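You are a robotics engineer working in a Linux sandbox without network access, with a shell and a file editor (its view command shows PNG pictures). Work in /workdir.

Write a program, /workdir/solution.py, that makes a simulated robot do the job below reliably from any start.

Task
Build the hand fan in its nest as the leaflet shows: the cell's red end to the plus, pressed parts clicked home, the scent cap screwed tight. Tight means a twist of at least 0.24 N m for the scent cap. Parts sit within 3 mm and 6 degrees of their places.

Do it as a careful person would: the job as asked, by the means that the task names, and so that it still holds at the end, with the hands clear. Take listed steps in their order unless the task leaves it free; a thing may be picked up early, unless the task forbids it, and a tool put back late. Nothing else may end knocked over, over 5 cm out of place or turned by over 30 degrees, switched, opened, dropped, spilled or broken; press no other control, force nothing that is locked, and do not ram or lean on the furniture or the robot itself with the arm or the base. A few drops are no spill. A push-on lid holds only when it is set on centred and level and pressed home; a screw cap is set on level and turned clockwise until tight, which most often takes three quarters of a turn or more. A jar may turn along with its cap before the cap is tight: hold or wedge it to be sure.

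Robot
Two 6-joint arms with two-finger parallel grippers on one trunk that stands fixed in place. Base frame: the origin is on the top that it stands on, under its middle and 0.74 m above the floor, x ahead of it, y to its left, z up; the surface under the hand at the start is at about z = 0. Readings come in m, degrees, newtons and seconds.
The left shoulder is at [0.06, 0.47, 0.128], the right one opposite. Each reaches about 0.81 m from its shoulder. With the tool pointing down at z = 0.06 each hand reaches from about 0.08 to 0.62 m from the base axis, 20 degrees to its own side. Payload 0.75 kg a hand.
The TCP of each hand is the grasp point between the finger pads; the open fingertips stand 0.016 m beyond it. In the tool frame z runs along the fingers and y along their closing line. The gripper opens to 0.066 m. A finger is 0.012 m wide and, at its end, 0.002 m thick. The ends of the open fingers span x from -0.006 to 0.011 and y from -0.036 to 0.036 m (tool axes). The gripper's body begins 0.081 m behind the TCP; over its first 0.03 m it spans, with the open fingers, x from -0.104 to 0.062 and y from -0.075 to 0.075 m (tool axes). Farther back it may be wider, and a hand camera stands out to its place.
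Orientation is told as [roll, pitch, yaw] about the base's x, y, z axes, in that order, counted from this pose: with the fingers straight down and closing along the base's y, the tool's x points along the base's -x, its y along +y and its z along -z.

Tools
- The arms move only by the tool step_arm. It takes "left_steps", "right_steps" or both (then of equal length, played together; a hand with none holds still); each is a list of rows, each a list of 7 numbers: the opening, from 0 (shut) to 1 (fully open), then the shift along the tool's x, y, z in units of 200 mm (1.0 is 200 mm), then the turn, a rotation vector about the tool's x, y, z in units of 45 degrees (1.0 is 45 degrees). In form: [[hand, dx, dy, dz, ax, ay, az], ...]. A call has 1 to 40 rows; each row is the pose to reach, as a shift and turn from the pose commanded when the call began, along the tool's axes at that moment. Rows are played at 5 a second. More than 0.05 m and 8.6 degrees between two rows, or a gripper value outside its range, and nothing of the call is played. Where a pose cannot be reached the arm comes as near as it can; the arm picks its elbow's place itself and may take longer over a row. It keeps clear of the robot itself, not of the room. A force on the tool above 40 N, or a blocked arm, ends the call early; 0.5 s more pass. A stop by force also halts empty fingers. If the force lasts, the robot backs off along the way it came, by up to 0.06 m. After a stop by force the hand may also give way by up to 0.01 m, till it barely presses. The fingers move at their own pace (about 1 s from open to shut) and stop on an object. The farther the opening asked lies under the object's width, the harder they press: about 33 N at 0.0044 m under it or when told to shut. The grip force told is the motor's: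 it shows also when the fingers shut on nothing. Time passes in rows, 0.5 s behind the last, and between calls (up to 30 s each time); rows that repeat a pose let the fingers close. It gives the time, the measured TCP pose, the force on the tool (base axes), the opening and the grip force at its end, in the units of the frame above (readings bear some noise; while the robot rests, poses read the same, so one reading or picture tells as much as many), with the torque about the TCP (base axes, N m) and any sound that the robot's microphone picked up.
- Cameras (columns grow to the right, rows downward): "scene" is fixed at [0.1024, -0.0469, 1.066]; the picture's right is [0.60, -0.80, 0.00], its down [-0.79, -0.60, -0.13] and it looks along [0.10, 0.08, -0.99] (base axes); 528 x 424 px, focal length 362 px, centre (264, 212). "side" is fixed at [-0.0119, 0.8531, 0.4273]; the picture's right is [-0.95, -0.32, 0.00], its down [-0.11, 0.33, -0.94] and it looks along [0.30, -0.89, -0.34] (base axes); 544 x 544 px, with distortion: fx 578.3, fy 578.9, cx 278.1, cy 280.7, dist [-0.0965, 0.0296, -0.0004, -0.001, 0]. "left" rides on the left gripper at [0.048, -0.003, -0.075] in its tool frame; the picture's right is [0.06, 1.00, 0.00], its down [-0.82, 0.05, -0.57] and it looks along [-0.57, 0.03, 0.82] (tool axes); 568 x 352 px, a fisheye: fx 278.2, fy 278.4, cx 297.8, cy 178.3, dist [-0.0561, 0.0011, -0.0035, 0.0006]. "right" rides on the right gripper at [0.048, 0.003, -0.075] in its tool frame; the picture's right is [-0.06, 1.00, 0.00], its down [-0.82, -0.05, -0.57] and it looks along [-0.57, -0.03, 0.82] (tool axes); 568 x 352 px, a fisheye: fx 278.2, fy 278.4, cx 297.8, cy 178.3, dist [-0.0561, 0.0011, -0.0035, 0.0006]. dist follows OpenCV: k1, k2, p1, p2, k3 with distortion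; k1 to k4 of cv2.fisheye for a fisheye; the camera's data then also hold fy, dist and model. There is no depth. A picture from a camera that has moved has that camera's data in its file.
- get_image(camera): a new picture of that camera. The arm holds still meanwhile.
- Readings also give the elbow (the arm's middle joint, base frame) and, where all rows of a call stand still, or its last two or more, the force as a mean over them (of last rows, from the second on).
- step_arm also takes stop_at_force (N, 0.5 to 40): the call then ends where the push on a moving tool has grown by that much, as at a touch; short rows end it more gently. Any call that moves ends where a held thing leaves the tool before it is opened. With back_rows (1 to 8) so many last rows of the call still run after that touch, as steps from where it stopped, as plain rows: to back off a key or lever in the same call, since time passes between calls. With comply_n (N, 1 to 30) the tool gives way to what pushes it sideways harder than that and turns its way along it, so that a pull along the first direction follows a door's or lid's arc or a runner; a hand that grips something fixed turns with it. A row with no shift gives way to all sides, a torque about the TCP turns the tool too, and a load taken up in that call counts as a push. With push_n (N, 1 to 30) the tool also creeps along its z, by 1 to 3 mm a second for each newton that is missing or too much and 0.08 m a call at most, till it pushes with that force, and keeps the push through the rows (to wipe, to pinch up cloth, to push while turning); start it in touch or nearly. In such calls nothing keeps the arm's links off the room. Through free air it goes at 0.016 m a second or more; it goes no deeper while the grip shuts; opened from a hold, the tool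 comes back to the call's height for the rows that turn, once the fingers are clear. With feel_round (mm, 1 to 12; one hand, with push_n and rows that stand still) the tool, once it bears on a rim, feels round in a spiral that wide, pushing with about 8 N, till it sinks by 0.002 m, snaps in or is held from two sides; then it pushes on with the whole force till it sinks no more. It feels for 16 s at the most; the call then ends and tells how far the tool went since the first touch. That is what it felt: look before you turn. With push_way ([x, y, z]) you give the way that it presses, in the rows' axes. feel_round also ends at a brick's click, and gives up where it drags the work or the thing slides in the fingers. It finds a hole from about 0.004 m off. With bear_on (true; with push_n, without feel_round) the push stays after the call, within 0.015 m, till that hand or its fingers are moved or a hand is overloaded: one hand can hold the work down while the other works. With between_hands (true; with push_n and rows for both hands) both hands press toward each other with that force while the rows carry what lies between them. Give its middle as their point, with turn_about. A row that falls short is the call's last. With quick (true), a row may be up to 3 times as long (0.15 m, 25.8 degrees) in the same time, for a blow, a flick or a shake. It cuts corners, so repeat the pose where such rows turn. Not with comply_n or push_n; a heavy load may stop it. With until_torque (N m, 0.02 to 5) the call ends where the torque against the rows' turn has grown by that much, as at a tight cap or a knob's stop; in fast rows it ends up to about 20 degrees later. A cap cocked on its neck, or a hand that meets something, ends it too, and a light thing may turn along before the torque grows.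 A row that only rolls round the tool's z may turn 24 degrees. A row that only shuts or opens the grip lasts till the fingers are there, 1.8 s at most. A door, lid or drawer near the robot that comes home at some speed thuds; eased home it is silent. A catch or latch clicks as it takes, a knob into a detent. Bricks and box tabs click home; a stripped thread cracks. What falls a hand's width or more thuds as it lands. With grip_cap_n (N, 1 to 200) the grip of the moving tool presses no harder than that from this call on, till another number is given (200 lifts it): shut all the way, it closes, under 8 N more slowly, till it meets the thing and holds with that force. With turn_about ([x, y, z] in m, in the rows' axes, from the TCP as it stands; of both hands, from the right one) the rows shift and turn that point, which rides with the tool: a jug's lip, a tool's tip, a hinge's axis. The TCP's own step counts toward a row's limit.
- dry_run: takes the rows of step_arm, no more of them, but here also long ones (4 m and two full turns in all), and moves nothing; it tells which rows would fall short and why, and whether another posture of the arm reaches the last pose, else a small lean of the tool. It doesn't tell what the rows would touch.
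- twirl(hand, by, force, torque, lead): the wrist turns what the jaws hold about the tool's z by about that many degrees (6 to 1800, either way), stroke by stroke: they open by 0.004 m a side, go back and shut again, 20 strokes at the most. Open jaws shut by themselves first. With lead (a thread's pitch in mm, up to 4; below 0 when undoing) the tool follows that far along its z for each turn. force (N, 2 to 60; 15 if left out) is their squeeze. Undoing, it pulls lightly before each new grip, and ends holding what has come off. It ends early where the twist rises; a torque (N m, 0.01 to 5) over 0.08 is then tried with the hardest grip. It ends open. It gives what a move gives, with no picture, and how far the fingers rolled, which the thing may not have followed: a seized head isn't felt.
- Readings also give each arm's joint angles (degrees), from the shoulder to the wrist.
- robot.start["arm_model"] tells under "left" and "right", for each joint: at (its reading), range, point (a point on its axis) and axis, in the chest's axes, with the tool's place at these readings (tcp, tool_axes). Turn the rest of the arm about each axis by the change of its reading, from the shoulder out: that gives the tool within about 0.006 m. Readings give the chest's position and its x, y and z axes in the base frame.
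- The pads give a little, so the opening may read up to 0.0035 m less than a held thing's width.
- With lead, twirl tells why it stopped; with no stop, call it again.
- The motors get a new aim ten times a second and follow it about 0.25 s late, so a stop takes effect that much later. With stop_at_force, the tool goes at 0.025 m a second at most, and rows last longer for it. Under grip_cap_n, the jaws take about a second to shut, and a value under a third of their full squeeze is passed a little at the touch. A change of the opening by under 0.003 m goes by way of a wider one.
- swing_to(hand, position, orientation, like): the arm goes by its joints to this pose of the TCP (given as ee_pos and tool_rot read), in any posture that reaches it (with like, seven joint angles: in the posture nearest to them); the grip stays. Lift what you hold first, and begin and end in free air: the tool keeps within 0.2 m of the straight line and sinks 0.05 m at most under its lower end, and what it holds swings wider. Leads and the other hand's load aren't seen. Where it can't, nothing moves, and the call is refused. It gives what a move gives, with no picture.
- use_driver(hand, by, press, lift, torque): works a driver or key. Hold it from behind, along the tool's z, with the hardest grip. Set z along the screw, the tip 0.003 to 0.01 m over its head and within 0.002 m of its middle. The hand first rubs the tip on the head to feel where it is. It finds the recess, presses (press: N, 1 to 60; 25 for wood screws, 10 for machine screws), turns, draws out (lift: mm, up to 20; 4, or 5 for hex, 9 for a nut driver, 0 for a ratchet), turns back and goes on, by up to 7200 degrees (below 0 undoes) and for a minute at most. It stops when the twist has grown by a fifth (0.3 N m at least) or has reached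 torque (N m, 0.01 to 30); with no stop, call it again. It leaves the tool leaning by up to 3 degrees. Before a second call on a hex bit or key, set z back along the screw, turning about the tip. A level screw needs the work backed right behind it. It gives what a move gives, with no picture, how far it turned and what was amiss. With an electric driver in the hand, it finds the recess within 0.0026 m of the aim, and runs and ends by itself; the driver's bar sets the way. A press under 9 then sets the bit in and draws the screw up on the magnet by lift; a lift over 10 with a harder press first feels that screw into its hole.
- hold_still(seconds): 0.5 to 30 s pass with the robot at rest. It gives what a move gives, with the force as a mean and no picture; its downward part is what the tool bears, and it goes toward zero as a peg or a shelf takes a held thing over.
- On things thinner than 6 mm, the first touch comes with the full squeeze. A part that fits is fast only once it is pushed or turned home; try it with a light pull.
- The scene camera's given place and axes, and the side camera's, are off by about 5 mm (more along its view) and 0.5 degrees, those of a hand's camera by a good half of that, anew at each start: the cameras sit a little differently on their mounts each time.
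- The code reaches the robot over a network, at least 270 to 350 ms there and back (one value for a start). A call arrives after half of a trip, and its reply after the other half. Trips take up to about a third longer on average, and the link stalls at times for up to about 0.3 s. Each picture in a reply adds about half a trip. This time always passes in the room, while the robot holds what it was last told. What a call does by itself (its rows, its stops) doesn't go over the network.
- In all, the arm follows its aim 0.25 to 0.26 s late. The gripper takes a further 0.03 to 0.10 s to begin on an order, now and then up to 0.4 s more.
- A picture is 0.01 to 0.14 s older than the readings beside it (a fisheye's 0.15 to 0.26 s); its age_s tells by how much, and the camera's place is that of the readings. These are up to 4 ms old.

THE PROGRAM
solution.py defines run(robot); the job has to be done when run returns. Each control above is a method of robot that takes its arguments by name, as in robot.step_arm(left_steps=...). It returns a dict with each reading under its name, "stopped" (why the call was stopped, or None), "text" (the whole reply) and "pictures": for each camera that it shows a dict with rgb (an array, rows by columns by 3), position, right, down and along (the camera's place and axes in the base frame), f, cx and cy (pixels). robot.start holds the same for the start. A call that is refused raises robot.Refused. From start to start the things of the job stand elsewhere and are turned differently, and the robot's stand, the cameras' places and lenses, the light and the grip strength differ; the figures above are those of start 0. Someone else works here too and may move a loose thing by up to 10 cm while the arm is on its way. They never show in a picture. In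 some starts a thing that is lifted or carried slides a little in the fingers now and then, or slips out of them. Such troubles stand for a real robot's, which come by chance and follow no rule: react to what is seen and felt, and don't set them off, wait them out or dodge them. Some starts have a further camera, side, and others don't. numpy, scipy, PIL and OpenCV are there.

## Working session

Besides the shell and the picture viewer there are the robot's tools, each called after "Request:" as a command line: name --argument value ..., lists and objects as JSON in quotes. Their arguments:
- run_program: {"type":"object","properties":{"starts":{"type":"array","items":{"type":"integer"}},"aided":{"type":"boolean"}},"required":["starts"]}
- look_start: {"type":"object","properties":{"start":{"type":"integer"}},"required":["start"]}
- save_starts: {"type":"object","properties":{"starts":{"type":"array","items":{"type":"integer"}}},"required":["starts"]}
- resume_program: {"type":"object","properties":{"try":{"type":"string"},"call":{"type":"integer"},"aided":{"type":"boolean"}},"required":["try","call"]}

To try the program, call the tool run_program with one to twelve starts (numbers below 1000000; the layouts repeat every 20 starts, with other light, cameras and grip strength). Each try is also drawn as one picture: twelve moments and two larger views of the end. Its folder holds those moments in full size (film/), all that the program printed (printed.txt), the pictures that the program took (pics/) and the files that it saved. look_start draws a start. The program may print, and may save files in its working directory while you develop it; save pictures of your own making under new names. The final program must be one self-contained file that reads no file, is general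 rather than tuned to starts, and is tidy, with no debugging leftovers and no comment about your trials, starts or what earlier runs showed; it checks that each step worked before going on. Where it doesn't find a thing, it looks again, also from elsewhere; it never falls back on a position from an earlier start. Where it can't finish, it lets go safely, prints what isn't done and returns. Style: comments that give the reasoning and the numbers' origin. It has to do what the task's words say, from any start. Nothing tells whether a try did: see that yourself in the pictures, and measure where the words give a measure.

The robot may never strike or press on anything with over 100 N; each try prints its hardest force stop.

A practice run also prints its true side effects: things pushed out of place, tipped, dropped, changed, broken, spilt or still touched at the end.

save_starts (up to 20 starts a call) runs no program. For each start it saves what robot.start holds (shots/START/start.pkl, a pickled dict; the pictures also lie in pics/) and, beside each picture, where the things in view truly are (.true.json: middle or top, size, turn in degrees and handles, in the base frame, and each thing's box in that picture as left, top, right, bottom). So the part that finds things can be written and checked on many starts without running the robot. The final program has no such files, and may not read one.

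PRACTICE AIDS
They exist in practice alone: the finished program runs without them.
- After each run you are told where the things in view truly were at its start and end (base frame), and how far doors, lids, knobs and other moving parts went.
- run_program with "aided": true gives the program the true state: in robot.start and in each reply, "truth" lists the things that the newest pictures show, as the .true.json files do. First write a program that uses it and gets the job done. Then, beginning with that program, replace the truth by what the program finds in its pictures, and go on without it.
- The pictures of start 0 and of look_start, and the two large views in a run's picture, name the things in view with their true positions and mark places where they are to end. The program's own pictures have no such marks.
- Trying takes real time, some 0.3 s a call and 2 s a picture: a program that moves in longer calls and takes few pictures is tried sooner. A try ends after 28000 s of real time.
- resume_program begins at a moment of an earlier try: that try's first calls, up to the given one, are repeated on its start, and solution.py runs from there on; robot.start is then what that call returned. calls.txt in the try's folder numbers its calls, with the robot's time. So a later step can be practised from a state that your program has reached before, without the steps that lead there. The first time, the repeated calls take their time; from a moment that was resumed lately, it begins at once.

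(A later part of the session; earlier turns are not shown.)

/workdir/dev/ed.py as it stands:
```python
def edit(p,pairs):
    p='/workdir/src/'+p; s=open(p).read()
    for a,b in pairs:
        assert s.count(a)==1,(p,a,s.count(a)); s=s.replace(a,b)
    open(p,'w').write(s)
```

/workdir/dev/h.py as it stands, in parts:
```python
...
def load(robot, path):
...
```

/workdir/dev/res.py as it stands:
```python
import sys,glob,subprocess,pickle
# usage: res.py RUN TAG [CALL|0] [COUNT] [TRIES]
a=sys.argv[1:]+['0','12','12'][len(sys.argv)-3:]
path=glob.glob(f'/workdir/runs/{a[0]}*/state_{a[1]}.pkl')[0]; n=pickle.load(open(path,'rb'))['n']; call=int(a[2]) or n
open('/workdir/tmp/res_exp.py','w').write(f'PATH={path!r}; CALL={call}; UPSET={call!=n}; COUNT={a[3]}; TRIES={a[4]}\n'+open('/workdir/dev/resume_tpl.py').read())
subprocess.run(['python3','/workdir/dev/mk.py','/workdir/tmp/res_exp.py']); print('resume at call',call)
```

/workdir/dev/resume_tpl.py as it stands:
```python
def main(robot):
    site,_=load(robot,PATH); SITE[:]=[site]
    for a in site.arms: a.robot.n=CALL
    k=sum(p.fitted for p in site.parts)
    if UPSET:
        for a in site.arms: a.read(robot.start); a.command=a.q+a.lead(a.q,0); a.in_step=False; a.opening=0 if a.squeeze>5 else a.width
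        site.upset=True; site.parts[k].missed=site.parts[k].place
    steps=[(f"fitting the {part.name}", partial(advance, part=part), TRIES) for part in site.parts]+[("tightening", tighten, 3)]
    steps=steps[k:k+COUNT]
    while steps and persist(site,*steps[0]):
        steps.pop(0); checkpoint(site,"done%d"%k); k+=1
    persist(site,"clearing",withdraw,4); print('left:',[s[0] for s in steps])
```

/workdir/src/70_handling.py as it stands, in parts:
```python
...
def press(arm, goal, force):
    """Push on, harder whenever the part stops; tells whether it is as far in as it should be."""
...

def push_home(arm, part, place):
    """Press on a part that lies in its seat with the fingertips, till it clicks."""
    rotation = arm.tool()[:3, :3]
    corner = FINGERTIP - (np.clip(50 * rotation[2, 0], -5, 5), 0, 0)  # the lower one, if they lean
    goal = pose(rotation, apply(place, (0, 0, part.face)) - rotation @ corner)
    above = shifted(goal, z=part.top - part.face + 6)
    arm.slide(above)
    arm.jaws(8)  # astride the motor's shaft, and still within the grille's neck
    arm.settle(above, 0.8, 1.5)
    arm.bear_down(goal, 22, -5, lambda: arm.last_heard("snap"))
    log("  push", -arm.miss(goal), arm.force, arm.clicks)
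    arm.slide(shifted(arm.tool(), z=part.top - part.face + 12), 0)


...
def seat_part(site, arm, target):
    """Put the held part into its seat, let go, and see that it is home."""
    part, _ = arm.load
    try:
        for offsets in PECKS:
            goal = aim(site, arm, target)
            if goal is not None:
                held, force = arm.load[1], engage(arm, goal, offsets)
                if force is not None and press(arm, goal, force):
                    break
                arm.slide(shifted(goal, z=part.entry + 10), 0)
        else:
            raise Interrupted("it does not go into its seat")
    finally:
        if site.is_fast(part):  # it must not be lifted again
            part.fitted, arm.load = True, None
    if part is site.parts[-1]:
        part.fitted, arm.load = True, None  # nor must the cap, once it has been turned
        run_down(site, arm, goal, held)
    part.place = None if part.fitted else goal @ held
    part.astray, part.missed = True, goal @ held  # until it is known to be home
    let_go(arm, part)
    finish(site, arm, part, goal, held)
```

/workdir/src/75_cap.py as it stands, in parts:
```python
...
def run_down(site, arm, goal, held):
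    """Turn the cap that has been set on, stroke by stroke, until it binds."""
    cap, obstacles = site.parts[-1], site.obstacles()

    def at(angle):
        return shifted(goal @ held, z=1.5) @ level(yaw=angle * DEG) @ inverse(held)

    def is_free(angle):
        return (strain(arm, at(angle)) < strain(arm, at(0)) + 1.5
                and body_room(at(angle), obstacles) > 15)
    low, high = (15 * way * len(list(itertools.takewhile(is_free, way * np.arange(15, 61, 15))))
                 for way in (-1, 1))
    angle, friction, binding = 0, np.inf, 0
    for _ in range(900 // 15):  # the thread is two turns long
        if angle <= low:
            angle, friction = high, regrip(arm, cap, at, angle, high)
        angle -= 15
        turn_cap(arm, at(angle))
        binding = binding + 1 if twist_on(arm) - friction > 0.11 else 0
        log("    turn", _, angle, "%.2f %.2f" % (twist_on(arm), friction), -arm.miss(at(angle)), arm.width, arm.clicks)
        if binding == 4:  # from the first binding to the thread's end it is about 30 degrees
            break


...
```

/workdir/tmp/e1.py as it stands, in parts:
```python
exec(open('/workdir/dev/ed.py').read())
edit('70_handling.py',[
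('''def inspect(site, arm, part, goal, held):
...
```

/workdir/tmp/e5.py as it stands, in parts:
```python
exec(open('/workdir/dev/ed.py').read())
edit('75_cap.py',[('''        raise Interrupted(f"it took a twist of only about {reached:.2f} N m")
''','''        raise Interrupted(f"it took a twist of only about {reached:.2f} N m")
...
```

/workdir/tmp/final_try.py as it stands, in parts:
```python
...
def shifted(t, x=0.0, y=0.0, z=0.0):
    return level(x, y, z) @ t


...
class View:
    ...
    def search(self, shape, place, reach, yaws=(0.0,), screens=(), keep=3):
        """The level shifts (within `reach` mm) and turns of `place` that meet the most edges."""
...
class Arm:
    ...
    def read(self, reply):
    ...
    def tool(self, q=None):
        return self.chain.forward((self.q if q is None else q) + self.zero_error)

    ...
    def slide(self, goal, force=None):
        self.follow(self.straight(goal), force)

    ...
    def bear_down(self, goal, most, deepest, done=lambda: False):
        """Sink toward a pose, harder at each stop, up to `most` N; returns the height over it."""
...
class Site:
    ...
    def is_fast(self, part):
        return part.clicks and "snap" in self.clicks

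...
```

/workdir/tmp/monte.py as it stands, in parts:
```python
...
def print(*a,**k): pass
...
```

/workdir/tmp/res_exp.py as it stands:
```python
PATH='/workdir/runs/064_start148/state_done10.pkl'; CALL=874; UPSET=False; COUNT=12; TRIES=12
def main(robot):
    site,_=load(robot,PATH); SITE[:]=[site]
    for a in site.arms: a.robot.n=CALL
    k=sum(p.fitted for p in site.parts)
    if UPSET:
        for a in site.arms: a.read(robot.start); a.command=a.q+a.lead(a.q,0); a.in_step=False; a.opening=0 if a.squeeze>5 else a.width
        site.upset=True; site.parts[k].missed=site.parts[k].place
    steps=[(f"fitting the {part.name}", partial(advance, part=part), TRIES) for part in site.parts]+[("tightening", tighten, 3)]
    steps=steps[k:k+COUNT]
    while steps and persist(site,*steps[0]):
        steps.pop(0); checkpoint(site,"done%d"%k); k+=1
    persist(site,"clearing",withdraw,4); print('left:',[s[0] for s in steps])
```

```bash
cd /workdir; cat src/40_arm.py src/60_site.py
```

```text
# --------------------------------------------------------------------------------------
# The arm. All motion is planned in joint angles, where sag and friction are simple.
# --------------------------------------------------------------------------------------

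FULL_OPENING = 66.0
FINGERTIP = np.array([3.8, 0.0, 16.0])  # middle of the two fingertips in the tool frame
# N mm of torque for each radian between a joint and its command, from pressing on the table.
JOINT_STIFFNESS = np.array([200e3, 200e3, 220e3, 60e3, 68e3, 17e3])


class Interrupted(Exception):
    """A move ended early, or the arm is not where it was sent."""


class Chain:
    """Forward and inverse kinematics from the robot's own arm model."""

    JOINTS = [0, 1, 3, 4, 5, 6]  # the third of the seven listed joints is a dummy

    def __init__(self, model, chest):
        self.home = np.radians(model["at"])[self.JOINTS]
        self.limits = np.radians(model["range"])[self.JOINTS]
        self.points = apply(chest, 1000 * np.array(model["point"])[self.JOINTS])
        self.axes = unit(np.array(model["axis"])[self.JOINTS]) @ chest[:3, :3].T
        self.tool = chest @ pose(nearest_rotation(np.transpose(model["tool_axes"])),
                                 1000 * np.array(model["tcp"]))
        self.shoulder = self.points[1]

    def frames(self, q):
        """The tool's pose, and each joint's axis and a point on it."""
        rotation, shift = np.eye(3), np.zeros(3)
        axes, points = np.empty((6, 3)), np.empty((6, 3))
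        for k in range(6):
            axes[k], points[k] = rotation @ self.axes[k], rotation @ self.points[k] + shift
            rotation = rotation @ rotation_of(self.axes[k] * (q[k] - self.home[k]))
            shift = points[k] - rotation @ self.points[k]
        return pose(rotation, shift) @ self.tool, axes, points

    def forward(self, q):
        return self.frames(q)[0]

    def jacobian(self, q):
        tool, axes, points = self.frames(q)
        return tool, np.vstack([np.cross(axes, tool[:3, 3] - points).T, axes.T])

    def solve(self, goal, q):
        """The joint angles for `goal` that are reached from q; None if there are none."""
        q = np.array(q, float)
        scale = np.array([1, 1, 1, 200, 200, 200])
        for _ in range(25):
            tool, jacobian = self.jacobian(q)
            error = scale * np.r_[goal[:3, 3] - tool[:3, 3],
                                  vector_of(goal[:3, :3] @ tool[:3, :3].T)]
            if np.abs(error).max() < 0.005:
                return q
            jacobian = jacobian * scale[:, None]
            step = np.linalg.solve(jacobian.T @ jacobian + 4 * np.eye(6), jacobian.T @ error)
            q += step * min(1.0, 0.5 / np.abs(step).max())
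            q[2] = max(q[2], 2 * DEG)  # the elbow bends one way only
        return None


class Arm:
    """`q` are the joint angles as the motors read them; the links stand at q + `zero_error`."""

    def __init__(self, robot, side, clicks):
        self.robot, self.side = robot, side
        self.sign = 1 if side == "left" else -1
        start = robot.start
        chest = pose(nearest_rotation(np.transpose(start["chest axes"])),
                     1000 * np.array(start["chest position"]))
        self.chain = Chain(start["arm_model"][side], chest)
        self.zero_error = np.zeros(6)
        self.mount = None          # the camera's pose in the tool frame
        self.opening = FULL_OPENING
        self.learnt = np.zeros((6, 2))  # what the model lacks of each joint's sag and friction
        self.forget_sag()
        self.bearing = np.zeros(6)      # the share of the command that presses down
        self.clicks = clicks            # catches that were heard to "snap" in or "pop" out
        self.load = None                # (part, its pose in the tool frame)
        self.read(start)
        self.command, self.in_step = self.q.copy(), False

    # ---- state

    def read(self, reply):
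        side = self.side
        rotation = Rotation.from_euler("xyz", reply[side + "_tool_rot"], degrees=True).as_matrix()
        reading = pose(rotation @ DOWN, 1000 * np.array(reply[side + "_ee_pos"]))
        # Joints (to 0.1 degrees) and pose (to 0.1 mm and degrees) together give q more finely.
        q = np.radians(reply[side + "_joint angles"])[Chain.JOINTS]
        tool, jacobian = self.chain.jacobian(q)
        error = np.r_[reading[:3, 3] - tool[:3, 3], vector_of(reading[:3, :3] @ tool[:3, :3].T)]
        weighted = jacobian.T * np.repeat([1, 1 / DEG ** 2], 3)
        self.q = q + np.linalg.solve(weighted @ jacobian + np.eye(6) / DEG ** 2, weighted @ error)
        self.torque = np.array(reply[side + "_torque"])
        self.width = 1000 * reply[side + "_width"]
        for line in reply["text"].splitlines():
            if line.startswith("heard:"):
                self.clicks += re.findall("snap|pop", line)
        self.reply = reply

    def last_heard(self, click):
        return self.clicks[-1:] == [click]

    def tool(self, q=None):
        return self.chain.forward((self.q if q is None else q) + self.zero_error)

    def reach(self, goal, q):
        """Joint angles for a pose, in the posture of q; None if out of range."""
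        q = self.chain.solve(goal, q + self.zero_error)
        if q is None or (q < self.chain.limits[:, 0] + 5 * DEG).any() or (
                q > self.chain.limits[:, 1] - 5 * DEG).any():
            return None
        return q - self.zero_error

    def near(self, goal, q=None):
        q = self.reach(goal, self.q if q is None else q)
        if q is None:
            raise Interrupted("a pose is out of reach")
        return q

    def posture(self, goal):
        """Joint angles for a pose with the elbow up and the wrist down; None if out of range."""
        wrist = goal[:3, 3] - 200 * goal[:3, 2] - self.chain.shoulder  # 200 mm behind the TCP
        if np.linalg.norm(wrist) > 600:
            return None
        home, q = self.chain.tool, self.chain.home.copy()
        reach = home[:3, 3] - self.chain.shoulder
        swing = wrapped(np.arctan2(wrist[1], wrist[0]) - np.arctan2(reach[1], reach[0]))
        q[0] += swing * np.sign(self.chain.axes[0, 2])
        roll = yaw_of(goal @ pose(DOWN)) - yaw_of(home @ pose(DOWN)) - swing
        q[5] = wrapped(q[5] + roll * np.sign(self.chain.axes[5, 2]))
        q = self.chain.solve(goal, q)
        if q is None:
            return None
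        q[5] = wrapped(q[5])
        room = np.minimum(q - self.chain.limits[:, 0], self.chain.limits[:, 1] - q)
        return q - self.zero_error if room.min() > 12 * DEG and q[4] > 12 * DEG else None

    # ---- sag and friction

    def lead(self, q, way):
        """How far the command must lie beyond q for joints that come from the side `way`."""
        tool, _, points = self.chain.frames(q)
        out = np.linalg.norm((tool[:3, 3] - points[1])[:2])
        # Measured in free air: the shoulder's sag and friction grow with the reach.
        sag = np.array([0, -0.0029 * (out - 90), -0.5, 0, 0, 0])
        friction = np.array([0.22, 0.15 - 0.35 * sag[1], 0.3, 0.2, 0.1, 0.35])
        friction = np.maximum(friction * DEG + self.learnt[:, 1], 0)
        return sag * DEG + self.learnt[:, 0] + way * friction

    def forget_sag(self):
        self.learnt[:, 0] = 0
        self.doubt = np.tile(np.diag([0.2 * DEG, 0.15 * DEG]) ** 2, (6, 1, 1))

    def learn(self, miss, way, travel):
        """Kalman update after a free move: friction stays, the sag changes with the posture."""
        for k in np.flatnonzero(travel > 0.1 * DEG):
            doubt, row = self.doubt[k], np.array([1, way[k]])
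            doubt[0, 0] += (0.02 * DEG + 0.004 * travel.max()) ** 2
            gain = doubt @ row / (row @ doubt @ row + (0.13 * DEG) ** 2)
            self.learnt[k] += gain * np.clip(miss[k], -0.5 * DEG, 0.5 * DEG)  # more is a touch
            doubt -= np.outer(gain, row @ doubt)

    def send(self, commands, openings=None, **options):
        """Play joint commands as rows, at most 40 to a call."""
        openings = [self.opening] * len(commands) if openings is None else openings
        for first in range(0, len(commands), 40):
            back, rows = inverse(self.chain.forward(self.command)), []
            for command, opening in list(zip(commands, openings))[first:first + 40]:
                twist = to_twist(back @ self.chain.forward(command))
                rows.append([float(np.clip(opening / FULL_OPENING, 0, 1)),
                             *(twist[:3] / 200).tolist(), *(twist[3:] / (45 * DEG)).tolist()])
            self.order(self.robot.step_arm, **{self.side + "_steps": rows}, **options)
            self.command, self.opening = np.array(command), opening

    def order(self, control, **arguments):
        try:
            self.read(control(**arguments))
        except self.robot.Refused as refusal:
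            raise Interrupted(f"the robot refuses a move ({refusal})") from None
        if self.reply["stopped"]:
            # After an early end, the commanded pose that rows count from is only roughly known.
            self.command, self.bearing = self.q + self.lead(self.q, 0), np.zeros(6)
            self.in_step = False
            raise Interrupted(self.reply["stopped"])

    def follow(self, path, force=None, **options):
        """Go through joint angles, each joint's command leading it by its sag and friction.

        Near or in touch, give a force: the tool then also bears straight down with so many N.
        """
        before, command = self.q, self.command - self.bearing
        self.bearing = -(force or 0) * self.chain.jacobian(path[-1])[1][2] / JOINT_STIFFNESS
        anchor, way, commands = before.copy(), np.zeros(6), []
        for q in path:
            moves = np.abs(q - anchor) > 0.04 * DEG  # the others keep their command, and so stay
            way[moves], anchor[moves] = np.sign(q - anchor)[moves], q[moves]
            command = np.where(moves, q + self.lead(q, way), command)
            commands.append(command + self.bearing)
        self.send(commands if options.get("quick") else self.spaced(commands), **options)
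        miss = path[-1] - self.q
        if force is None:
            if np.abs(miss).max() > 2.5 * DEG:
                self.in_step = False
                raise Interrupted("the arm did not get where it was sent")
            self.learn(miss, way, np.abs(self.q - before))

    def spaced(self, commands, shift=42.0, turn=7.5 * DEG):
        """The commands, with more put between them where a row would be too long."""
        rows, last = [], self.command
        for command in commands:
            count = 1
            while True:
                steps = np.linspace(last, command, count + 1)
                poses = [self.chain.forward(step) for step in steps]
                twists = np.array([to_twist(inverse(a) @ b) for a, b in zip(poses, poses[1:])])
                excess = max(np.linalg.norm(twists[:, :3], axis=1).max() / shift,
                             np.linalg.norm(twists[:, 3:], axis=1).max() / turn)
                if excess <= 1:
                    break
                count = max(count + 1, int(count * excess))
            rows += list(steps[1:])
            last = command
        return rows

    # ---- moves

    def swing(self, q):
        """Go by the robot's own joint move, after which the commanded pose is known again."""
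        command = q + self.lead(q, np.sign(q - self.q))
        goal = self.chain.forward(command)
        angles = Rotation.from_matrix(goal[:3, :3] @ DOWN).as_euler("xyz", degrees=True)
        self.order(self.robot.swing_to, hand=self.side, position=(goal[:3, 3] / 1000).tolist(),
                   orientation=angles.tolist(), like=np.degrees(np.insert(command, 2, 0)).tolist())
        self.command, self.bearing, self.in_step = command, np.zeros(6), True

    def straight(self, goal, step=12.0):
        """Joint angles along the straight line from the tool to `goal`."""
        start = self.tool()
        shift, turn = goal[:3, 3] - start[:3, 3], vector_of(goal[:3, :3] @ start[:3, :3].T)
        count = int(max(np.linalg.norm(shift) / step, np.linalg.norm(turn) / (6 * DEG))) + 1
        path = [self.q]
        for part in np.arange(1, count + 1) / count:
            path.append(self.near(pose(rotation_of(turn * part) @ start[:3, :3],
                                       start[:3, 3] + shift * part), path[-1]))
        return path[1:]

    def slide(self, goal, force=None):
        self.follow(self.straight(goal), force)

    def miss(self, goal, point=FINGERTIP):
        return apply(goal, point) - apply(self.tool(), point)

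    def settle(self, goal, across, up, point=FINGERTIP):
        """Creep up on a pose: each move ends about 0.5 mm off, but the reading tells where.

        A stretched arm sticks and slips by a millimetre or more, so the demands ease with time.
        """
        for count in range(13):
            miss = self.miss(goal, point)
            turn = np.linalg.norm(vector_of(goal[:3, :3] @ self.tool()[:3, :3].T))
            off = max(np.hypot(*miss[:2]) / across, abs(miss[2]) / up, turn / (0.8 * DEG))
            if off < max(1, count / 4):
                return True
            if count in (4, 8) and off > 2:  # a joint that sticks teaches nothing: start afresh
                self.forget_sag()
                self.slide(shifted(goal, z=6))
            self.slide(goal)
        return False

    def bear_down(self, goal, most, deepest, done=lambda: False):
        """Sink toward a pose, harder at each stop, up to `most` N; returns the height over it."""
        force, height = 0, -self.miss(goal)[2]
        while force <= most and height > deepest and not done():
            self.slide(shifted(goal, z=height - 2), force)
            before, height = height, -self.miss(goal)[2]
            force += 2 * (before - height < 0.6)
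        return height

    def jaws(self, opening):
        self.send([self.command] * 2, [opening] * 2)

    def shut(self, force):
        """Close the fingers, first easing the joints that are on the verge of slipping."""
        eased = (self.command + self.q + self.lead(self.q, 0)) / 2
        self.send([eased] * 3, [self.opening, 0.0, 0.0], grip_cap_n=force)

    def rest(self):
        """Let the arm come to rest: a hand camera's picture is up to 0.26 s old."""
        self.send([self.command])



# --------------------------------------------------------------------------------------
# The site: what stands where, and how the arms' readings err.
# --------------------------------------------------------------------------------------

PLATE_TOP = 10.0  # the shell's head lies on the nest's plate
STAND = Shape().tube(0, 52, 0, 40).tube(0, 25, 0, 900)  # the robot's own pole


class Site:
    def __init__(self, robot):
        self.clicks = []      # what has been heard since the work on the present part began
        self.in_work = None   # that part
        self.arms = [Arm(robot, side, self.clicks) for side in ("left", "right")]
        self.parts = parts_of_the_fan()
        self.nest = None
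        self.fixtures = [(STAND, np.eye(4))]  # tall things
        self.clutter = []                     # what else is neither a part nor the nest
        self.sightings = []  # of the nest: (arm, joint angles, Fit in the camera's frame)
        self.surveys = 0
        self.faults = []       # what has gone wrong for good
        self.upset = False     # whether a step has broken off, and the hands are to recover
        self.in_doubt = False  # whether something may have moved since the last survey

    def other(self, arm):
        return self.arms[arm is self.arms[0]]

    def is_fast(self, part):
        return part.clicks and "snap" in self.clicks

    def work(self):
        """The nest with the parts that are in it, in the shell's frame."""
        shape = Shape().add(nest_shape(), level(z=-9.0), edges=not self.parts[0].fitted)
        for part in self.parts:
            if part.fitted:
                shape.add(part.shape, part.seat, edges=part.looks <= 1)
        return shape

    def work_place(self):
        return self.nest @ level(z=PLATE_TOP)

    def obstacles(self, without=None):
        loose = [(part.shape, part.place) for part in self.parts
                 if part.place is not None and part is not without]
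        work = [] if self.nest is None else [(self.work(), self.work_place())]
        return loose + work + self.fixtures + self.clutter

    def calibrate(self):
        """Find the joints' zero errors with which the nest stands still and lies level."""
        noise = spread(0.7, 0.7, 0.25, 0.25)  # what zero errors alone do not explain

        def errors(x):
            zeros = {"left": x[:6], "right": x[6:12]}
            rows = [x[:12] / (2.5 * DEG)]
            for arm, q, fit in self.sightings:
                seen = arm.chain.forward(q + zeros[arm.side]) @ arm.mount @ fit.place
                error = to_twist(inverse(level(x[12], x[13], PLATE_TOP, x[14])) @ seen)
                rows.append(np.linalg.solve(np.linalg.cholesky(fit.covariance + noise), error))
            return np.concatenate(rows)

        start = np.r_[self.arms[0].zero_error, self.arms[1].zero_error,
                      self.nest[:2, 3], yaw_of(self.nest)]
        result = least_squares(errors, start, x_scale=[DEG] * 12 + [3, 3, DEG],
                               loss="soft_l1", f_scale=2, max_nfev=12)
        self.arms[0].zero_error, self.arms[1].zero_error = result.x[:6], result.x[6:12]
        self.nest = level(*result.x[12:14], 0, result.x[14])


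def clearance(points, obstacles):
    """The least distance from the points to the obstacles, counted up to 40 mm."""
    least = 40.0
    for shape, place in obstacles:
        local = apply(inverse(place), points)
        low, high = shape.bounds()
        local = local[((local > low - least) & (local < high + least)).all(1)]
        if len(local):
            least = min(least, shape.distance(local).min())
    return least


def body_room(tool, obstacles):
    points = apply(tool, HAND_BODY)
    return min(clearance(points, obstacles), points[:, 2].min())


def find(view, shape, expected, covariance, reach=0.0, yaws=(0.0,), heights=(0.0,), screens=(),
         toll=0.0):
    """The best fit of a shape near its expected pose in the base frame.

    For a thing that cannot have moved, each square mm that a fit lies off costs `toll` of support.
    """
    back = inverse(view.camera)
    prior, screens = back @ expected, [(other, back @ place) for other, place in screens]
    fits = [view.refine(shape, prior, prior, covariance, screens)]
    for z in heights if reach else ():
        for start in view.search(shape, prior @ level(z=z), reach, yaws, screens):
            fits.append(view.refine(shape, start, start @ level(z=-z), covariance, screens))
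    return max(fits, key=lambda fit: fit.support - toll * apart(fit.place, prior) ** 2)


# --------------------------------------------------------------------------------------
# Ways through free air.
# --------------------------------------------------------------------------------------

CARRY_HEIGHTS = (50, 70, 90, 110, 130)  # nothing that lies loose is taller than 34 mm


def bare_way(arm, start, goal, obstacles):
    """The corners of a way across the bench that takes the load over other things least."""
    cells = np.mgrid[0:700:10, -600:600:10, 5:6].reshape(3, -1).T
    gaps = np.min([shape.distance(apply(inverse(place), cells)) for shape, place in obstacles], 0)
    over = np.clip((min(arm.load[0].radius, 45) + 20 - gaps) / 20, 0, 1)
    toll = np.float32(1 + 10 * over).reshape(70, 120)
    nodes = np.mgrid[130:540:30, -450:451:30].reshape(2, -1).T
    out = np.linalg.norm(nodes - arm.chain.shoulder[:2], axis=1)
    nodes = np.vstack([goal[:2, 3], start[:2, 3],
                       nodes[(out > 220) & (out < 570) & (np.linalg.norm(nodes, axis=1) > 170)]])
    legs = nodes - nodes[:, None]
    lengths = np.linalg.norm(legs, axis=2)
    along = nodes[:, None, None] + legs[:, :, None] * np.linspace(0.025, 0.975, 20)[:, None]
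    costs = sample(toll, (along[..., ::-1] + (600, 0)) / 10).mean(2) * lengths + 15  # 15 a corner
    _, onward = shortest_path(costs * (lengths < 250), indices=0, return_predecessors=True)
    corners, node = [], onward[1]
    while node > 0:
        corners.append(nodes[node])
        node = onward[node]
    return corners


def crossing(arm, q, goal, q_goal, corners=()):
    """Joint angles along straight lines on which a held part stays level; None if out of reach."""
    start = arm.tool(q)
    turn = goal[:3, :3] @ start[:3, :3].T
    rough = (q_goal - q)[[0, 5]] @ np.sign(arm.chain.axes[[0, 5], 2])
    yaw = rough + wrapped(yaw_of(turn) - rough)
    rest = vector_of(rotation_of([0, 0, -yaw]) @ turn)
    height = max(start[2, 3], goal[2, 3])
    points = np.array([start[:3, 3], *((x, y, height) for x, y in corners), goal[:3, 3]])
    gone = np.r_[0, np.linalg.norm(np.diff(points, axis=0), axis=1).cumsum()]
    count = int(max(gone[-1] / 30, abs(yaw) / (7 * DEG), np.linalg.norm(rest) / (5 * DEG))) + 1
    path = [q]
    for part in np.arange(1, count + 1) / count:
        rotation = rotation_of([0, 0, yaw * part]) @ rotation_of(rest * part) @ start[:3, :3]
        place = [np.interp(part * gone[-1], gone, values) for values in points.T]
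        q = arm.reach(pose(rotation, place), path[-1])
        if q is None:
            return None
        path.append(q)
    return path[1:] if np.abs(path[-1] - q_goal).max() < DEG else None


def route(arm, goal, obstacles):
    """Up, across and down to `goal`, as low as keeps 12 mm clear of everything."""
    points, start, q_goal = hand_points(arm), arm.tool(), arm.posture(goal)
    if q_goal is None:
        raise Interrupted("a pose is out of reach")

    def raised(place, height):
        return shifted(place, z=max(0, height - apply(place, points)[:, 2].min()))

    def drawn(place, anchor, distance):
        way = (anchor - place[:3, 3])[:2]
        return shifted(place, *unit(way) * min(distance, np.linalg.norm(way) / 2))

    # Nearer to the shoulder the arm can go higher; amid its half of the bench it has most room.
    detours = [(arm.chain.shoulder, distance, ()) for distance in (0, 60, 140)]
    detours += [((300, 200 * arm.sign, 0), distance, ()) for distance in (60, 140)]
    if arm.load is not None:
        detours.insert(0, (arm.chain.shoulder, 0, bare_way(arm, start, goal, obstacles)))
    # The arm cuts corners at speed, so the hand's body gives tall things a wide berth if it can.
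    for berth, (*detour, corners), height in itertools.product((28, 0), detours, CARRY_HEIGHTS):
        first, last = raised(start, height), raised(goal, height)
        berth = min(berth, body_room(first, obstacles) - 2, body_room(last, obstacles) - 2)
        path = [arm.q]
        stops = [first, drawn(first, *detour), drawn(last, *detour), last, goal]
        for index, stop in enumerate(stops):
            q = arm.posture(stop) if index >= 2 else arm.reach(stop, path[-1])
            leg = None if q is None else crossing(arm, path[-1], stop, q, corners * (index == 2))
            if leg is None or 0 < index < 4 and any(
                    clearance(apply(tool, points), obstacles) < 12
                    or body_room(tool, obstacles) < berth for tool in map(arm.tool, leg)):
                break
            path += [step for step in leg if np.abs(step - path[-1]).max() > 1e-4]
        else:
            return path[1:] or path
    raise Interrupted("there is no free way for the hand")


def strain(arm, goal):
    """How awkward a pose is, with room to rise above it: 0 when easy, inf when out of reach."""
    q = arm.posture(shifted(goal, z=70))
    if q is None or arm.posture(goal) is None:
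        return np.inf
    bend, roll = q[2] / DEG, abs(q[5]) / DEG
    # A stretched arm moves in jerks; a folded one brings the wrist close to its own base.
    if not 25 < bend < 150:
        return np.inf
    return max(0, (55 - bend) / 15) ** 2 + max(0, (bend - 130) / 15) ** 2 + (roll / 150) ** 4


def travel(site, arm, goal):
    arm.follow(route(arm, goal, site.obstacles()))


def parking_place(arm):
    return pose(pointing(0, 0), (250, 440 * arm.sign, 200))


def park(site, arm):
    if np.linalg.norm(arm.miss(parking_place(arm))) > 30:
        travel(site, arm, parking_place(arm))


def aimed(arm, target, yaw, lean, distance):
    """The tool pose from which the camera has `target` in the middle of its picture."""
    rotation = pointing(yaw, lean)
    return pose(rotation, target - rotation @ apply(arm.mount, (0, 0, distance)))


def viewpoints(site, arm, target, first):
    """Tool poses that show a point from several sides, the first of them from so far off."""
    out = np.arctan2(*(target - arm.chain.shoulder)[1::-1])
    for turn, distance in ((0, first), (-55, 170), (55, 170), (0, 150), (-30, 200), (30, 200)):
        for back, lean in itertools.product((0, 50, 100), (-15, 0, 15, 25)):
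            goal = aimed(arm, target, out + turn * DEG, lean * DEG, distance + back)
            if (strain(arm, shifted(goal, z=-40)) < 2 and apply(goal, FINGERTIP)[2] > 60
                    and clearance(apply(goal, hand_points(arm)), site.obstacles()) > 25):
                yield goal
                break


def sight_nest(site, arm):
    """Look at the nest from several sides; the differences show the joints' zero errors."""
    count = 0
    for goal in viewpoints(site, arm, apply(site.nest, (-50, 0, 10)), 230):
        travel(site, arm, goal)
        # Until the first sighting, the camera may be some centimetres from where it is read.
        search = (14,) if count else (40, np.radians([-5, 0, 5]), (-16, -8, 0, 8, 16))
        view = look(arm)
        fit = find(view, site.work(), site.work_place(), spread(10, 8, 3, 3), *search)
        note("nest", arm, view, site.work(), fit, site.work_place())
        if fit.support > 0.55:
            site.sightings.append((arm, arm.q.copy(), fit))
            site.calibrate()
            count += 1
        if count == 4:
            break
    log("  zero", np.degrees(arm.zero_error), site.nest[:2, 3])
    if count < 2:
        raise Interrupted(f"the {arm.side} hand's camera does not make out the nest")
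```

```bash
cd /workdir; grep -n -B14 -A14 "pop" runs/073_start215/notes.txt | cut -c1-200; echo ------; cat runs/073_start209/printed.txt; grep -n -B16 -A6 "get to" runs/073_start209/notes.txt | cut -c1-200; sed -n 545,552p runs/073_start213/calls.txt | cut -c1-200
```

```text
318-    turn 36 45 0.04 0.07 [ 0.13 -1.36 -1.61] 29.0 []
319-    turn 37 30 0.03 0.07 [-0.71 -1.43 -1.68] 29.0 []
320-    turn 38 15 0.08 0.07 [-1.23 -1.28 -1.78] 29.0 []
321-    turn 39 0 0.06 0.07 [-1.86 -0.97 -1.94] 29.0 []
322-    turn 40 -15 0.06 0.07 [-2.16 -0.44 -1.99] 29.0 []
323-    turn 41 -30 0.07 0.07 [-2.59  0.18 -2.01] 29.0 []
324-    turn 42 -45 0.03 0.07 [-2.8   0.86 -2.17] 29.0 []
325-    turn 43 -60 0.07 0.07 [-2.93  1.47 -2.16] 29.0 []
326-  miss [-0.92  1.32  0.62] width 29.0 23.9
327-    turn 44 45 0.12 0.05 [ 0.26 -1.7  -0.82] 29.0 []
328-    turn 45 30 0.14 0.05 [-0.42 -1.72 -0.79] 29.0 []
329-    turn 46 15 0.21 0.05 [-1.25 -1.77 -0.88] 29.0 []
330-    turn 47 0 0.31 0.05 [-1.79 -1.36 -1.29] 28.8 []
331-    turn 48 -15 0.32 0.05 [-4.   -2.44 -1.55] 29.0 []
332:   [773] step_arm None ['heard: pop']
333:    turn 49 -30 0.27 0.05 [-5.05 -0.87 -1.79] 29.1 ['pop']
334-== checkpoint done10 call 776
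335-## tighten right [330.  90.]
336-  v113 r work sup 0.59 n 651 [ 1.22  0.57  1.85  0.18 -0.66 -0.16]
337-  v114 l work sup 0.72 n 474 [ 1.14  3.42  1.04  0.41 -0.23 -0.46]
338-   [802] step_arm None ['heard: snap']
339-  helper [ 0.79 -1.3   0.15] [ 0.   6.2 22.3]
340-  miss [-0.42  0.09  0.79] width 28.9 24.3
341:  stroke 0.29 0.08 ['pop', 'snap'] 
342-  miss [-0.38  0.14  0.43] width 28.7 23.6
343-  miss [-0.04  0.27 -1.13] width 29.0 24.2
344:  stroke after flick 0.29 0.08 ['pop', 'snap'] 
345-  miss [-0.57  0.56  0.62] width 29.0 23.9
346-  miss [0.29 0.67 0.66] width 28.7 24.1
347:  stroke after flick 0.29 0.08 ['pop', 'snap'] 
348-  miss [0.64 0.53 0.21] width 29.0 24.0
349-  miss [-0.04  0.69 -0.67] width 28.9 23.7
350:  stroke after flick 0.29 0.08 ['pop', 'snap'] 
351-  end 
352-== checkpoint done11 call 920
353-cpu 40.366140478999995
------
fitting the short cell: the hand does not get to it
The scent cap has taken a twist of 0.32 N m.
The fan is built.
169-  plus 1.4842547 0.6558854
170-  v65 r seated sup 0.76 n 246 [ 0.21  0.2   0.63 -0.46 -0.33 -1.03]
171-== checkpoint done4 call 392
172-  plan 3.5935323531989667 0.7907490120364814
173-## short cell right False lean 0 [ 230. -300.    0.]
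174-  v66 r short cell sup 0.85 n 165 [-0.94  0.04  0.55 -0.   -0.02  0.02]
175-      mark short cell [ 1.65 -0.1 ]
176-  v67 r short cell sup 0.81 n 165 [-0.07 -0.12  0.51  0.    0.07 -0.04]
177-      ~ 407 None [0.2  1.59 3.26] [-2.13 -2.1  13.49] [0.   0.04 0.13 0.31 0.   0.15]
178-      ~ 408 None [0.2  1.6  3.26] [-2.69 -2.09 13.  ] [0.   0.04 0.13 0.31 0.   0.15]
179-      ~ 409 None [-0.01 -0.09  0.83] [-0.7 -0.2 -4. ] [ 0.    0.04  0.07  0.27 -0.01  0.15]
180-      ~ 410 None [0.84 1.45 3.45] [-1.7 -1.1 12.4] [ 0.    0.04  0.2   0.38 -0.01  0.15]
181-      ~ 411 None [0.86 1.58 3.35] [-3.2 -4.  14.8] [ 0.    0.04  0.2   0.38 -0.01  0.15]
182-      ~ 412 None [0.85 1.59 3.35] [-3.32 -4.03 14.56] [ 0.    0.04  0.2   0.38 -0.01  0.15]
183-      ~ 413 None [0.85 1.59 3.35] [-3.54 -3.28 14.07] [ 0.    0.04  0.2   0.38 -0.01  0.15]
184-      ~ 414 None [0.85 1.69 3.36] [-3.52 -3.68 14.35] [ 0.    0.04  0.2   0.38 -0.01  0.15]
185:!! fitting the short cell the hand does not get to it   None
186-      mark short cell [ 1.58 -0.05]
187-      short cell merit 0.62 [ 237.52 -129.52] [0.95 0.89]
188-      mark short cell [ 1.58 -0.06]
189-   found short cell (array([ 239.16, -130.55]), 164)
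190-      mark handle cover [ 0.88 -0.59]
191-      handle cover merit 0.83 [ 327.5 -177.5] [0.87 0.93]
545 728.9 s step_arm
546 729.9 s step_arm
547 731.0 s step_arm
548 732.0 s step_arm
549 733.5 s step_arm
550 736.0 s step_arm
551 737.1 s step_arm
552 737.4 s get_image
```

```bash
cd /workdir; cat runs/07[3]_*/printed.txt runs/066_*/printed.txt runs/064_*/printed.txt| grep -v "twist of\|fan is built" | sort | uniq -c | sort -rn; grep -c "press 2[02] " runs/07[03]_*/notes.txt runs/06[46]_*/notes.txt | grep -v ":0"; cat src/27_catalogue*
```

```text
     11 fitting the speed wheel: the work is not as it should be
     11 fitting the speed wheel: it is not to be seen
      3 fitting the motor: it is no longer where it was
      2 fitting the power key: it does not go into its seat
      2 Not done: fitting the speed wheel, fitting the back grille, fitting the scent pad, fitting the scent cap, tightening the scent cap
      1 fitting the speed wheel: it is no longer where it was
      1 fitting the speed wheel: it has slid in the fingers
      1 fitting the speed board: the fingers did not close on it
      1 fitting the speed board: it is no longer where it was
      1 fitting the short cell: the hand does not get to it
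      1 fitting the scent pad: the hand does not get to it
      1 fitting the power key: there is no free way for the hand
      1 fitting the power key: it is no longer where it was
      1 fitting the handle cover: the work is not as it should be
      1 fitting the handle cover: it is no longer where it was
      1 fitting the front shell: stopped in row 18 (left hand): the held thing left the tool; the commanded pose is now the measured one
      1 fitting the front shell: stopped in row 1 (left hand): the held thing left the tool; the commanded pose is now the measured one
      1 fitting the front shell: it is no longer where it was
      1 fitting the front shell: it has turned in the fingers
      1 fitting the five-blade impeller: the fingers did not close on it
      1 fitting the five-blade impeller: stopped in row 7 (left hand): the held thing left the tool; the commanded pose is now the measured one
      1 fitting the back grille: it is no longer where it was
      1 fitting the back grille: it has slid in the fingers
runs/070_start173/notes.txt:2
runs/073_start213/notes.txt:2


def leaflet_shape():
    """A tent card, from the middle of its front foot; it leans back by 36 degrees."""
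    return Shape().add(Shape().box(-2, 160, -212, 212, 0, 328), pose(rotation_of([0, 36 * DEG, 0])))


# Tints as View.tints gives them, read off the parts in pictures under various light.
GREY, LILAC, PINK, YELLOW = (0.66, 0.25), (0.72, 0.48), (1.17, 0.49), (0.72, -0.42)
GREEN, BLUE = (0.0, -0.2), (0.22, 0.66)
REDDER, BRIGHTER, DARKER = (1, 0, 0), (0, 0, 1), (0, 0, -1)


class Part:
    """A part of the fan: how it looks, where it is held, and where it goes."""

    def __init__(self, name, shape, tint, seat, entry, grip, width, face=None,
                 turns=None, mark=None, looks=0, drop=-np.inf, length=None, hemmed_in=False):
        self.name, self.shape, self.tint = name, shape, tint
        self.seat = level(seat[0], 0, seat[1])  # its pose in the shell's frame when it is home
        self.entry = entry                      # how far above the seat it first can touch
        self.grip = np.array([grip[0], 0, grip[1]])  # where the fingertips go
        self.width = self.breadth = width       # between the fingers: now, and as a rule
        self.length = length                    # of a roller, which can also be held by its ends
        self.face = face                        # the height at which to press a part that clicks
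        self.clicks = face is not None
        self.drop = drop                        # from this far above its seat it is let slide in
        self.round = turns is None              # it may be held and seated at any turn
        self.turns = np.radians(range(0, 360, 20) if self.round else turns)  # with one outline
        self.grip_yaws = np.r_[self.turns, self.turns + np.pi / 2] if length else self.turns
        self.hemmed_in = hemmed_in              # its seat lies between a rib and two posts
        self.mark = mark                        # a spot whose tint tells its ends apart
        self.looks = looks if self.round else 1  # turns in a circle that look alike; 0 for any
        self.place = None                       # where it lies, as far as that is known
        self.astray = False                     # it does not lie flat on the bench
        self.missed = None                      # where it was thought to be when a step failed
        self.origin = None                      # where it was last taken up from the bench
        self.inspected = False                  # the last try ended with a look at it in its seat
        self.fitted = False
        self.botched = []                       # tool poses from which taking it up has failed
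        edges = shape.edges_from(np.array([1e3, 0, 0]))[:, :3]
        self.points = edges[::len(edges) // 80 + 1]
        self.top, self.middle = edges[:, 2].max(), np.mean(shape.bounds(), 0)
        self.radius = np.hypot(edges[:, 0], edges[:, 1]).max()
        below = np.linspace((-4, width / 2 + 2.5, 0), (-4, width / 2 + 2.5, grip[1]))
        below = np.vstack([apply(level(grip[0], yaw=yaw), below) for yaw in self.turns])
        self.ledge = below[shape.distance(below) < 0, 2].max(initial=0)  # what is under a finger

    def yaws(self, step):
        """The turns to try when looking for it."""
        return np.radians(np.arange(0, 360 / self.looks, step) if self.looks else [0])

    def laid_flat(self, place):
        """The pose upright on the bench with the same middle and turn."""
        turned = level(yaw=yaw_of(place))
        return shifted(turned, *(apply(place, self.middle) - apply(turned, self.middle))[:2])

    def lying(self, place):
        """The pose in the same attitude on the bench, with its middle over the origin."""
        x, y, _ = apply(place, self.middle)
        return shifted(place, -x, -y, -apply(place, self.points)[:, 2].min())

    def width_in(self, grasp):
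        return self.length if self.length and abs(grasp[0, 1]) > 0.7 else self.breadth

    def grasp(self, yaw, lean):
        """The tool's pose in the part's frame. A leaning fingertip's corner dips by 5 mm sin."""
        rotation, dip = pointing(yaw, lean), 5 * abs(np.sin(lean))
        tip = self.grip + (0, 0, dip)
        if abs(lean) > 25 * DEG:  # raised by so much, the pads would catch only its top edge
            tip = self.grip + 2.5 * rotation[:, 2]
            tip[2] = max(tip[2], min(self.ledge + 2, self.grip[2]) + dip)
        return pose(rotation, tip - rotation @ FINGERTIP)


def parts_of_the_fan():
    """In the leaflet's order."""
    ends, sides = (0, 180), (0, 90, 180, 270)
    return [
        Part("front shell", shell_shape(), LILAC + (0.05,), (0, 0), 10, (-52, 20), 42, None, ends),
        Part("motor", motor_shape(), (0.7, 0.15, 0.55), (0, 6.4), 7, (0, 10), 24, 15.4),
        Part("five-blade impeller", impeller_shape(), GREY + (0.75,), (0, 24.5), 10, (0, 10), 23.4,
             15.6, looks=5, drop=5),
        Part("power key", key_shape(), GREY + (0.42,), (-56, 12), 7, (0, 8.3), 15, hemmed_in=True),
        Part("speed board", board_shape(), BLUE + (-0.15,), (-56, 25), 6, (0, 6.2), 12.7, None,
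             sides, ((-10.7, -7.5, 4.55), BRIGHTER)),
        Part("short cell", cell_shape(), GREEN + (0.5,), (-106, 19), 10, (0, 7), 18, 17,
             ends, ((20, 0, 18), REDDER), length=50),
        Part("handle cover", cover_shape(), LILAC + (0.6,), (-89, 24.6), 6, (0, 8), 42, 19.6,
             ends, ((33, 0, 19.6), DARKER)),
        Part("speed wheel", disc_shape(9.05, 0.8, 10.5), PINK + (0.2,), (-56, 44.5), 7, (0, 4), 18,
             11.3),
        Part("back grille", grille_shape(), LILAC + (0.15,), (0, 28), 6, (0, 18), 30, 24.6),
        Part("scent pad", disc_shape(8.5, 0.75, 9.25), YELLOW + (0.7,), (0, 52.5), 5, (0, 5.5), 17),
        Part("scent cap", cap_shape(), GREY + (0.7,), (0, 52.6), 9, (0, 5), 30),
    ]
```

```bash
cd /workdir; cat > tmp/tw.py <<'E'
import glob,re
for f in sorted(glob.glob('runs/073_*/notes.txt')+glob.glob('runs/066_*/notes.txt')):
    L=[l.split() for l in open(f) if l.startswith('    turn')]
    v=[float(l[3])-float(l[4]) for l in L]
    s=[l.split()[-4:] for l in open(f) if l.startswith('  stroke')]
    s=[re.search(r'(-?\d\.\d\d) ',l).group(1) for l in open(f) if l.startswith('  stroke')]
    if v: print(f[5:17],len(v),'max early %.2f'%max(v[:-7]),' '.join('%.2f'%x for x in v[-7:]),'|',' '.join(s))
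E
python3 tmp/tw.py
```

```text
066_start151 50 max early 0.11 0.02 0.04 0.03 0.14 0.20 0.27 0.18 | 0.30 0.30 0.30 0.30
066_start156 50 max early 0.09 0.02 0.00 0.03 0.19 0.18 0.24 0.16 | 0.32
066_start157 50 max early 0.17 0.05 0.04 0.07 0.18 0.18 0.15 0.17 | 0.28 0.28 0.28 0.29
066_start158 50 max early 0.12 0.04 0.06 0.04 0.22 0.26 0.22 0.12 | 0.29 0.29 0.29 0.29
066_start159 50 max early 0.13 0.07 0.01 0.05 0.20 0.23 0.22 0.24 | 0.30 0.38
066_start160 50 max early 0.09 0.04 0.00 -0.03 0.13 0.14 0.22 0.21 | 0.33
066_start161 51 max early 0.09 0.05 0.06 0.08 0.17 0.17 0.16 0.17 | 0.28 0.29 0.29 0.29
066_start162 51 max early 0.10 -0.02 0.00 0.09 0.16 0.17 0.22 0.21 | 0.31
066_start163 50 max early 0.10 0.09 0.02 0.02 0.16 0.18 0.22 0.15 | 0.26 0.26 0.26 0.27
066_start164 50 max early 0.13 0.05 0.05 0.07 0.17 0.27 0.25 0.23 | 0.35
066_start165 50 max early 0.10 0.03 0.02 0.06 0.16 0.14 0.20 0.18 | 0.27 0.36
066_start166 60 max early 0.10 -0.05 -0.05 -0.02 -0.01 0.00 0.00 0.00 | 0.10 0.06 0.30 0.35
073_start208 50 max early 0.11 0.03 -0.03 0.05 0.17 0.14 0.18 0.20 | 0.23 0.31
073_start209 51 max early 0.07 0.02 0.02 0.03 0.13 0.23 0.15 0.12 | 0.25 0.32
073_start210 50 max early 0.10 -0.01 0.05 0.06 0.13 0.19 0.24 0.16 | 0.35
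073_start211 50 max early 0.10 0.02 0.07 0.02 0.16 0.24 0.26 0.12 | 0.29 0.35
073_start212 50 max early 0.10 -0.01 0.03 -0.01 0.15 0.18 0.18 0.23 | 0.27 0.27 0.27 0.27
073_start214 51 max early 0.08 0.06 0.03 0.10 0.18 0.17 0.19 0.17 | 0.30 0.30 0.30 0.30
073_start215 50 max early 0.08 0.00 0.07 0.09 0.16 0.26 0.27 0.22 | 0.29 0.29 0.29 0.29
073_start216 50 max early 0.08 0.03 0.04 0.02 0.14 0.18 0.15 0.18 | 0.24 0.27 0.27 0.28
073_start217 50 max early 0.09 0.08 0.05 0.01 0.12 0.16 0.19 0.28 | 0.28 0.34
073_start218 50 max early 0.08 0.02 0.04 0.02 0.16 0.17 0.15 0.11 | 0.27 0.38
073_start219 50 max early 0.10 0.10 0.01 0.05 0.25 0.25 0.25 0.23 | 0.35
```

```bash
cd /workdir; cat > tmp/e.py <<'E'
exec(open('/workdir/dev/ed.py').read())
edit('70_handling.py',[
('''def push_home(arm, part, place):''','''def back_out(site, arm, goal):
    """Lift a part that has not gone home; tells whether it has come free.

    It may still click as the pressure eases, and would then take the whole work along.
    """
    part, stuck = arm.load[0], arm.tool()
    for stop in (stuck, shifted(stuck, z=2), shifted(stuck, z=4), shifted(goal, z=part.entry + 10)):
        arm.slide(stop, 0)
        if site.is_fast(part):
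            arm.bear_down(stuck, 4, -3)
            return False
    return True


def push_home(arm, part, place):'''),
('''                if force is not None and press(arm, goal, force):
                    break
                arm.slide(shifted(goal, z=part.entry + 10), 0)
''','''                if force is not None and press(arm, goal, force) or not back_out(site, arm, goal):
                    break
''')])
edit('75_cap.py',[("if binding == 4:","if binding == 3:")])
E
python3 tmp/e.py; python3 dev/res.py 073_start213 done5 0 1
```

```text
resume at call 462
```

Request:
resume_program --try "073_start213" --call 462

```text
start 213: the program ran to its end; ended at 723 s after 71 calls; force stops 0; side effects: none; picture: runs/074_start213/film.png
truly, at the start (base frame, m): front shell middle [0.34, 0.445, 0.017], turned -99.0 degrees; power key middle [0.433, -0.028, 0.006], turned -40.0 degrees; speed board middle [0.344, 0.295, 0.014], turned 111.0 degrees; scent pad middle [0.211, -0.083, 0.005], turned -122.0 degrees; motor middle [0.191, 0.221, 0.014], turned 98.0 degrees; five-blade impeller middle [0.421, 0.15, 0.008], turned 124.0 degrees; short cell middle [0.248, 0.016, 0.009], turned -131.0 degrees; handle cover middle [0.461, -0.115, 0.01], turned -111.0 degrees; speed wheel middle [0.272, -0.12, 0.006], turned -18.0 degrees; back grille middle [0.285, -0.311, 0.015], turned 42.0 degrees; scent cap middle [0.398, -0.266, 0.007], turned -73.0 degrees; short cell rest middle [0.37, -0.075, 0.004], turned 0.0 degrees; hand fan leaflet middle [0.639, 0.04, 0.133], turned -90.0 degrees; three-blade propeller middle [0.434, -0.369, 0.01], turned -70.0 degrees; speed knob middle [0.33, -0.4, 0.007], turned -90.0 degrees
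truly, at the end (base frame, m): front shell middle [0.397, 0.04, 0.027], turned -90.0 degrees; power key middle [0.393, 0.04, 0.028], turned 7.0 degrees; speed board middle [0.393, 0.04, 0.049], turned -90.0 degrees; scent pad middle [0.211, -0.083, 0.005], turned -122.0 degrees; motor middle [0.449, 0.04, 0.03], turned 112.0 degrees; five-blade impeller middle [0.45, 0.04, 0.042], turned 121.0 degrees; short cell middle [0.343, 0.041, 0.037], turned -90.0 degrees; handle cover middle [0.36, 0.04, 0.045], turned -90.0 degrees; speed wheel middle [0.272, -0.12, 0.006], turned -18.0 degrees; back grille middle [0.285, -0.311, 0.015], turned 42.0 degrees; scent cap middle [0.398, -0.266, 0.007], turned -73.0 degrees; battery lid middle [0.325, -0.485, 0.009], turned -88.0 degrees; speed knob middle [0.33, -0.4, 0.007], turned -90.0 degrees; long cell middle [0.305, -0.595, 0.013], turned -90.0 degrees; long cell middle [0.345, -0.595, 0.013], turned -90.0 degrees; long cell rest middle [0.325, -0.595, 0.004], turned -90.0 degrees
left: []
```

```bash
cd /workdir; tail -32 runs/074_start213/notes.txt | cut -c1-160; cat dev/res.py; cat dev/mk.py; ls dev
```

```text
  plan 3.7334525595834145 0.11003144960775313
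## handle cover right False lean 0 [230.   0.   0.]
  v0 r handle cover sup 0.97 n 143 [ 1.87  0.48  0.51 -0.06 -0.13  0.14]
      mark handle cover [ 1.37 -0.62]
  v1 r handle cover sup 0.98 n 143 [ 0.35  0.12 -0.26 -0.2   0.08  0.02]
  miss [-0.79 -1.23 -1.51] width 41.099999999999994 22.1
  v2 r handle cover held sup 0.96 n 130 [ 0.05 -0.02  0.    0.2   0.3  -0.22]
  down 1.0936131014201749
  plan 0.5346060153798275 0.11003144960775313
## handle cover left True lean 0 [363.99  39.78  37.6 ]
  v3 l handle cover sup 1.00 n 124 [ 0.93  1.7  -0.35  0.08 -0.54  0.27]
      mark handle cover [ 1.26 -0.6 ]
  v4 l handle cover sup 1.00 n 122 [-0.03 -0.03 -0.11 -0.11 -0.07  0.04]
  miss [-0.01  0.72  1.06] width 40.800000000000004 22.3
  v5 l handle cover held sup 1.00 n 106 [ 0.16 -0.04 -0.31 -0.21 -0.02  0.02]
  v6 l handle cover held sup 1.00 n 106 [ 0.03 -0.   -0.    0.06 -0.1  -0.02]
  v7 l handle cover held sup 0.92 n 106 [-0.02  0.03 -0.04  0.09  0.03 -0.02]
  v8 l work sup 0.78 n 559 [-0.04 -1.11  0.99 -0.37  0.04 -0.2 ]
  peck (0, 0) [ 0.14 -0.26  9.5 ]
    F 0 [ 0.05 -0.16  7.49] [ 0.1 -1.   2.7] []
    F 0 [0.12 0.61 5.47] [ 1.  -2.5  2.6] []
    F 0 [0.02 0.7  3.47] [ 1.5 -2.4  3.3] []
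    press 2 [0.28 1.04 0.58] [ 4.2 -7.7  7.4] []
    press 2 [0.28 1.04 0.58] [-3.5  5.   3.3] []
    press 4 [0.34 0.89 0.46] [-6.5  9.4  4.4] []
   [529] step_arm None ['heard: snap']
    press 6 [-0.07  0.68 -0.63] [ 4.5 -4.2 13.7] ['snap']
== checkpoint done6 call 532
cpu 4.186531131000001
import sys,glob,subprocess,pickle
# usage: res.py RUN TAG [CALL|0] [COUNT] [TRIES]
a=sys.argv[1:]+['0','12','12'][len(sys.argv)-3:]
path=glob.glob(f'/workdir/runs/{a[0]}*/state_{a[1]}.pkl')[0]; n=pickle.load(open(path,'rb'))['n']; call=int(a[2]) or n
open('/workdir/tmp/res_exp.py','w').write(f'PATH={path!r}; CALL={call}; UPSET={call!=n}; COUNT={a[3]}; TRIES={a[4]}\n'+open('/workdir/dev/resume_tpl.py').read())
subprocess.run(['python3','/workdir/dev/mk.py','/workdir/tmp/res_exp.py']); print('resume at call',call)
import sys,glob
s=''.join(open(f).read() for f in sorted(glob.glob('/workdir/src/[1-8]*.py')))
s+=open('/workdir/dev/h.py').read()
s+=open(sys.argv[1]).read() if sys.argv[1:] else 'def main(robot): job(Counting(robot))\n'
open('/workdir/solution.py','w').write(s);compile(s,'s','exec')
arm0.py
ed.py
edge.py
exp.py
exp_173.py
exp_board.py
exp_cap.py
exp_cap2.py
exp_drop.py
exp_drop2.py
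exp_grip.py
exp_hand.py
exp_jump.py
exp_pole.py
exp_pop.py
exp_pop2.py
exp_settle.py
exp_settle2.py
exp_settle3.py
exp_small.py
exp_steps.py
exp_t.py
exp_twist.py
final.py
geo.py
h.py
lib.py
mk.py
res.py
resume_tpl.py
```

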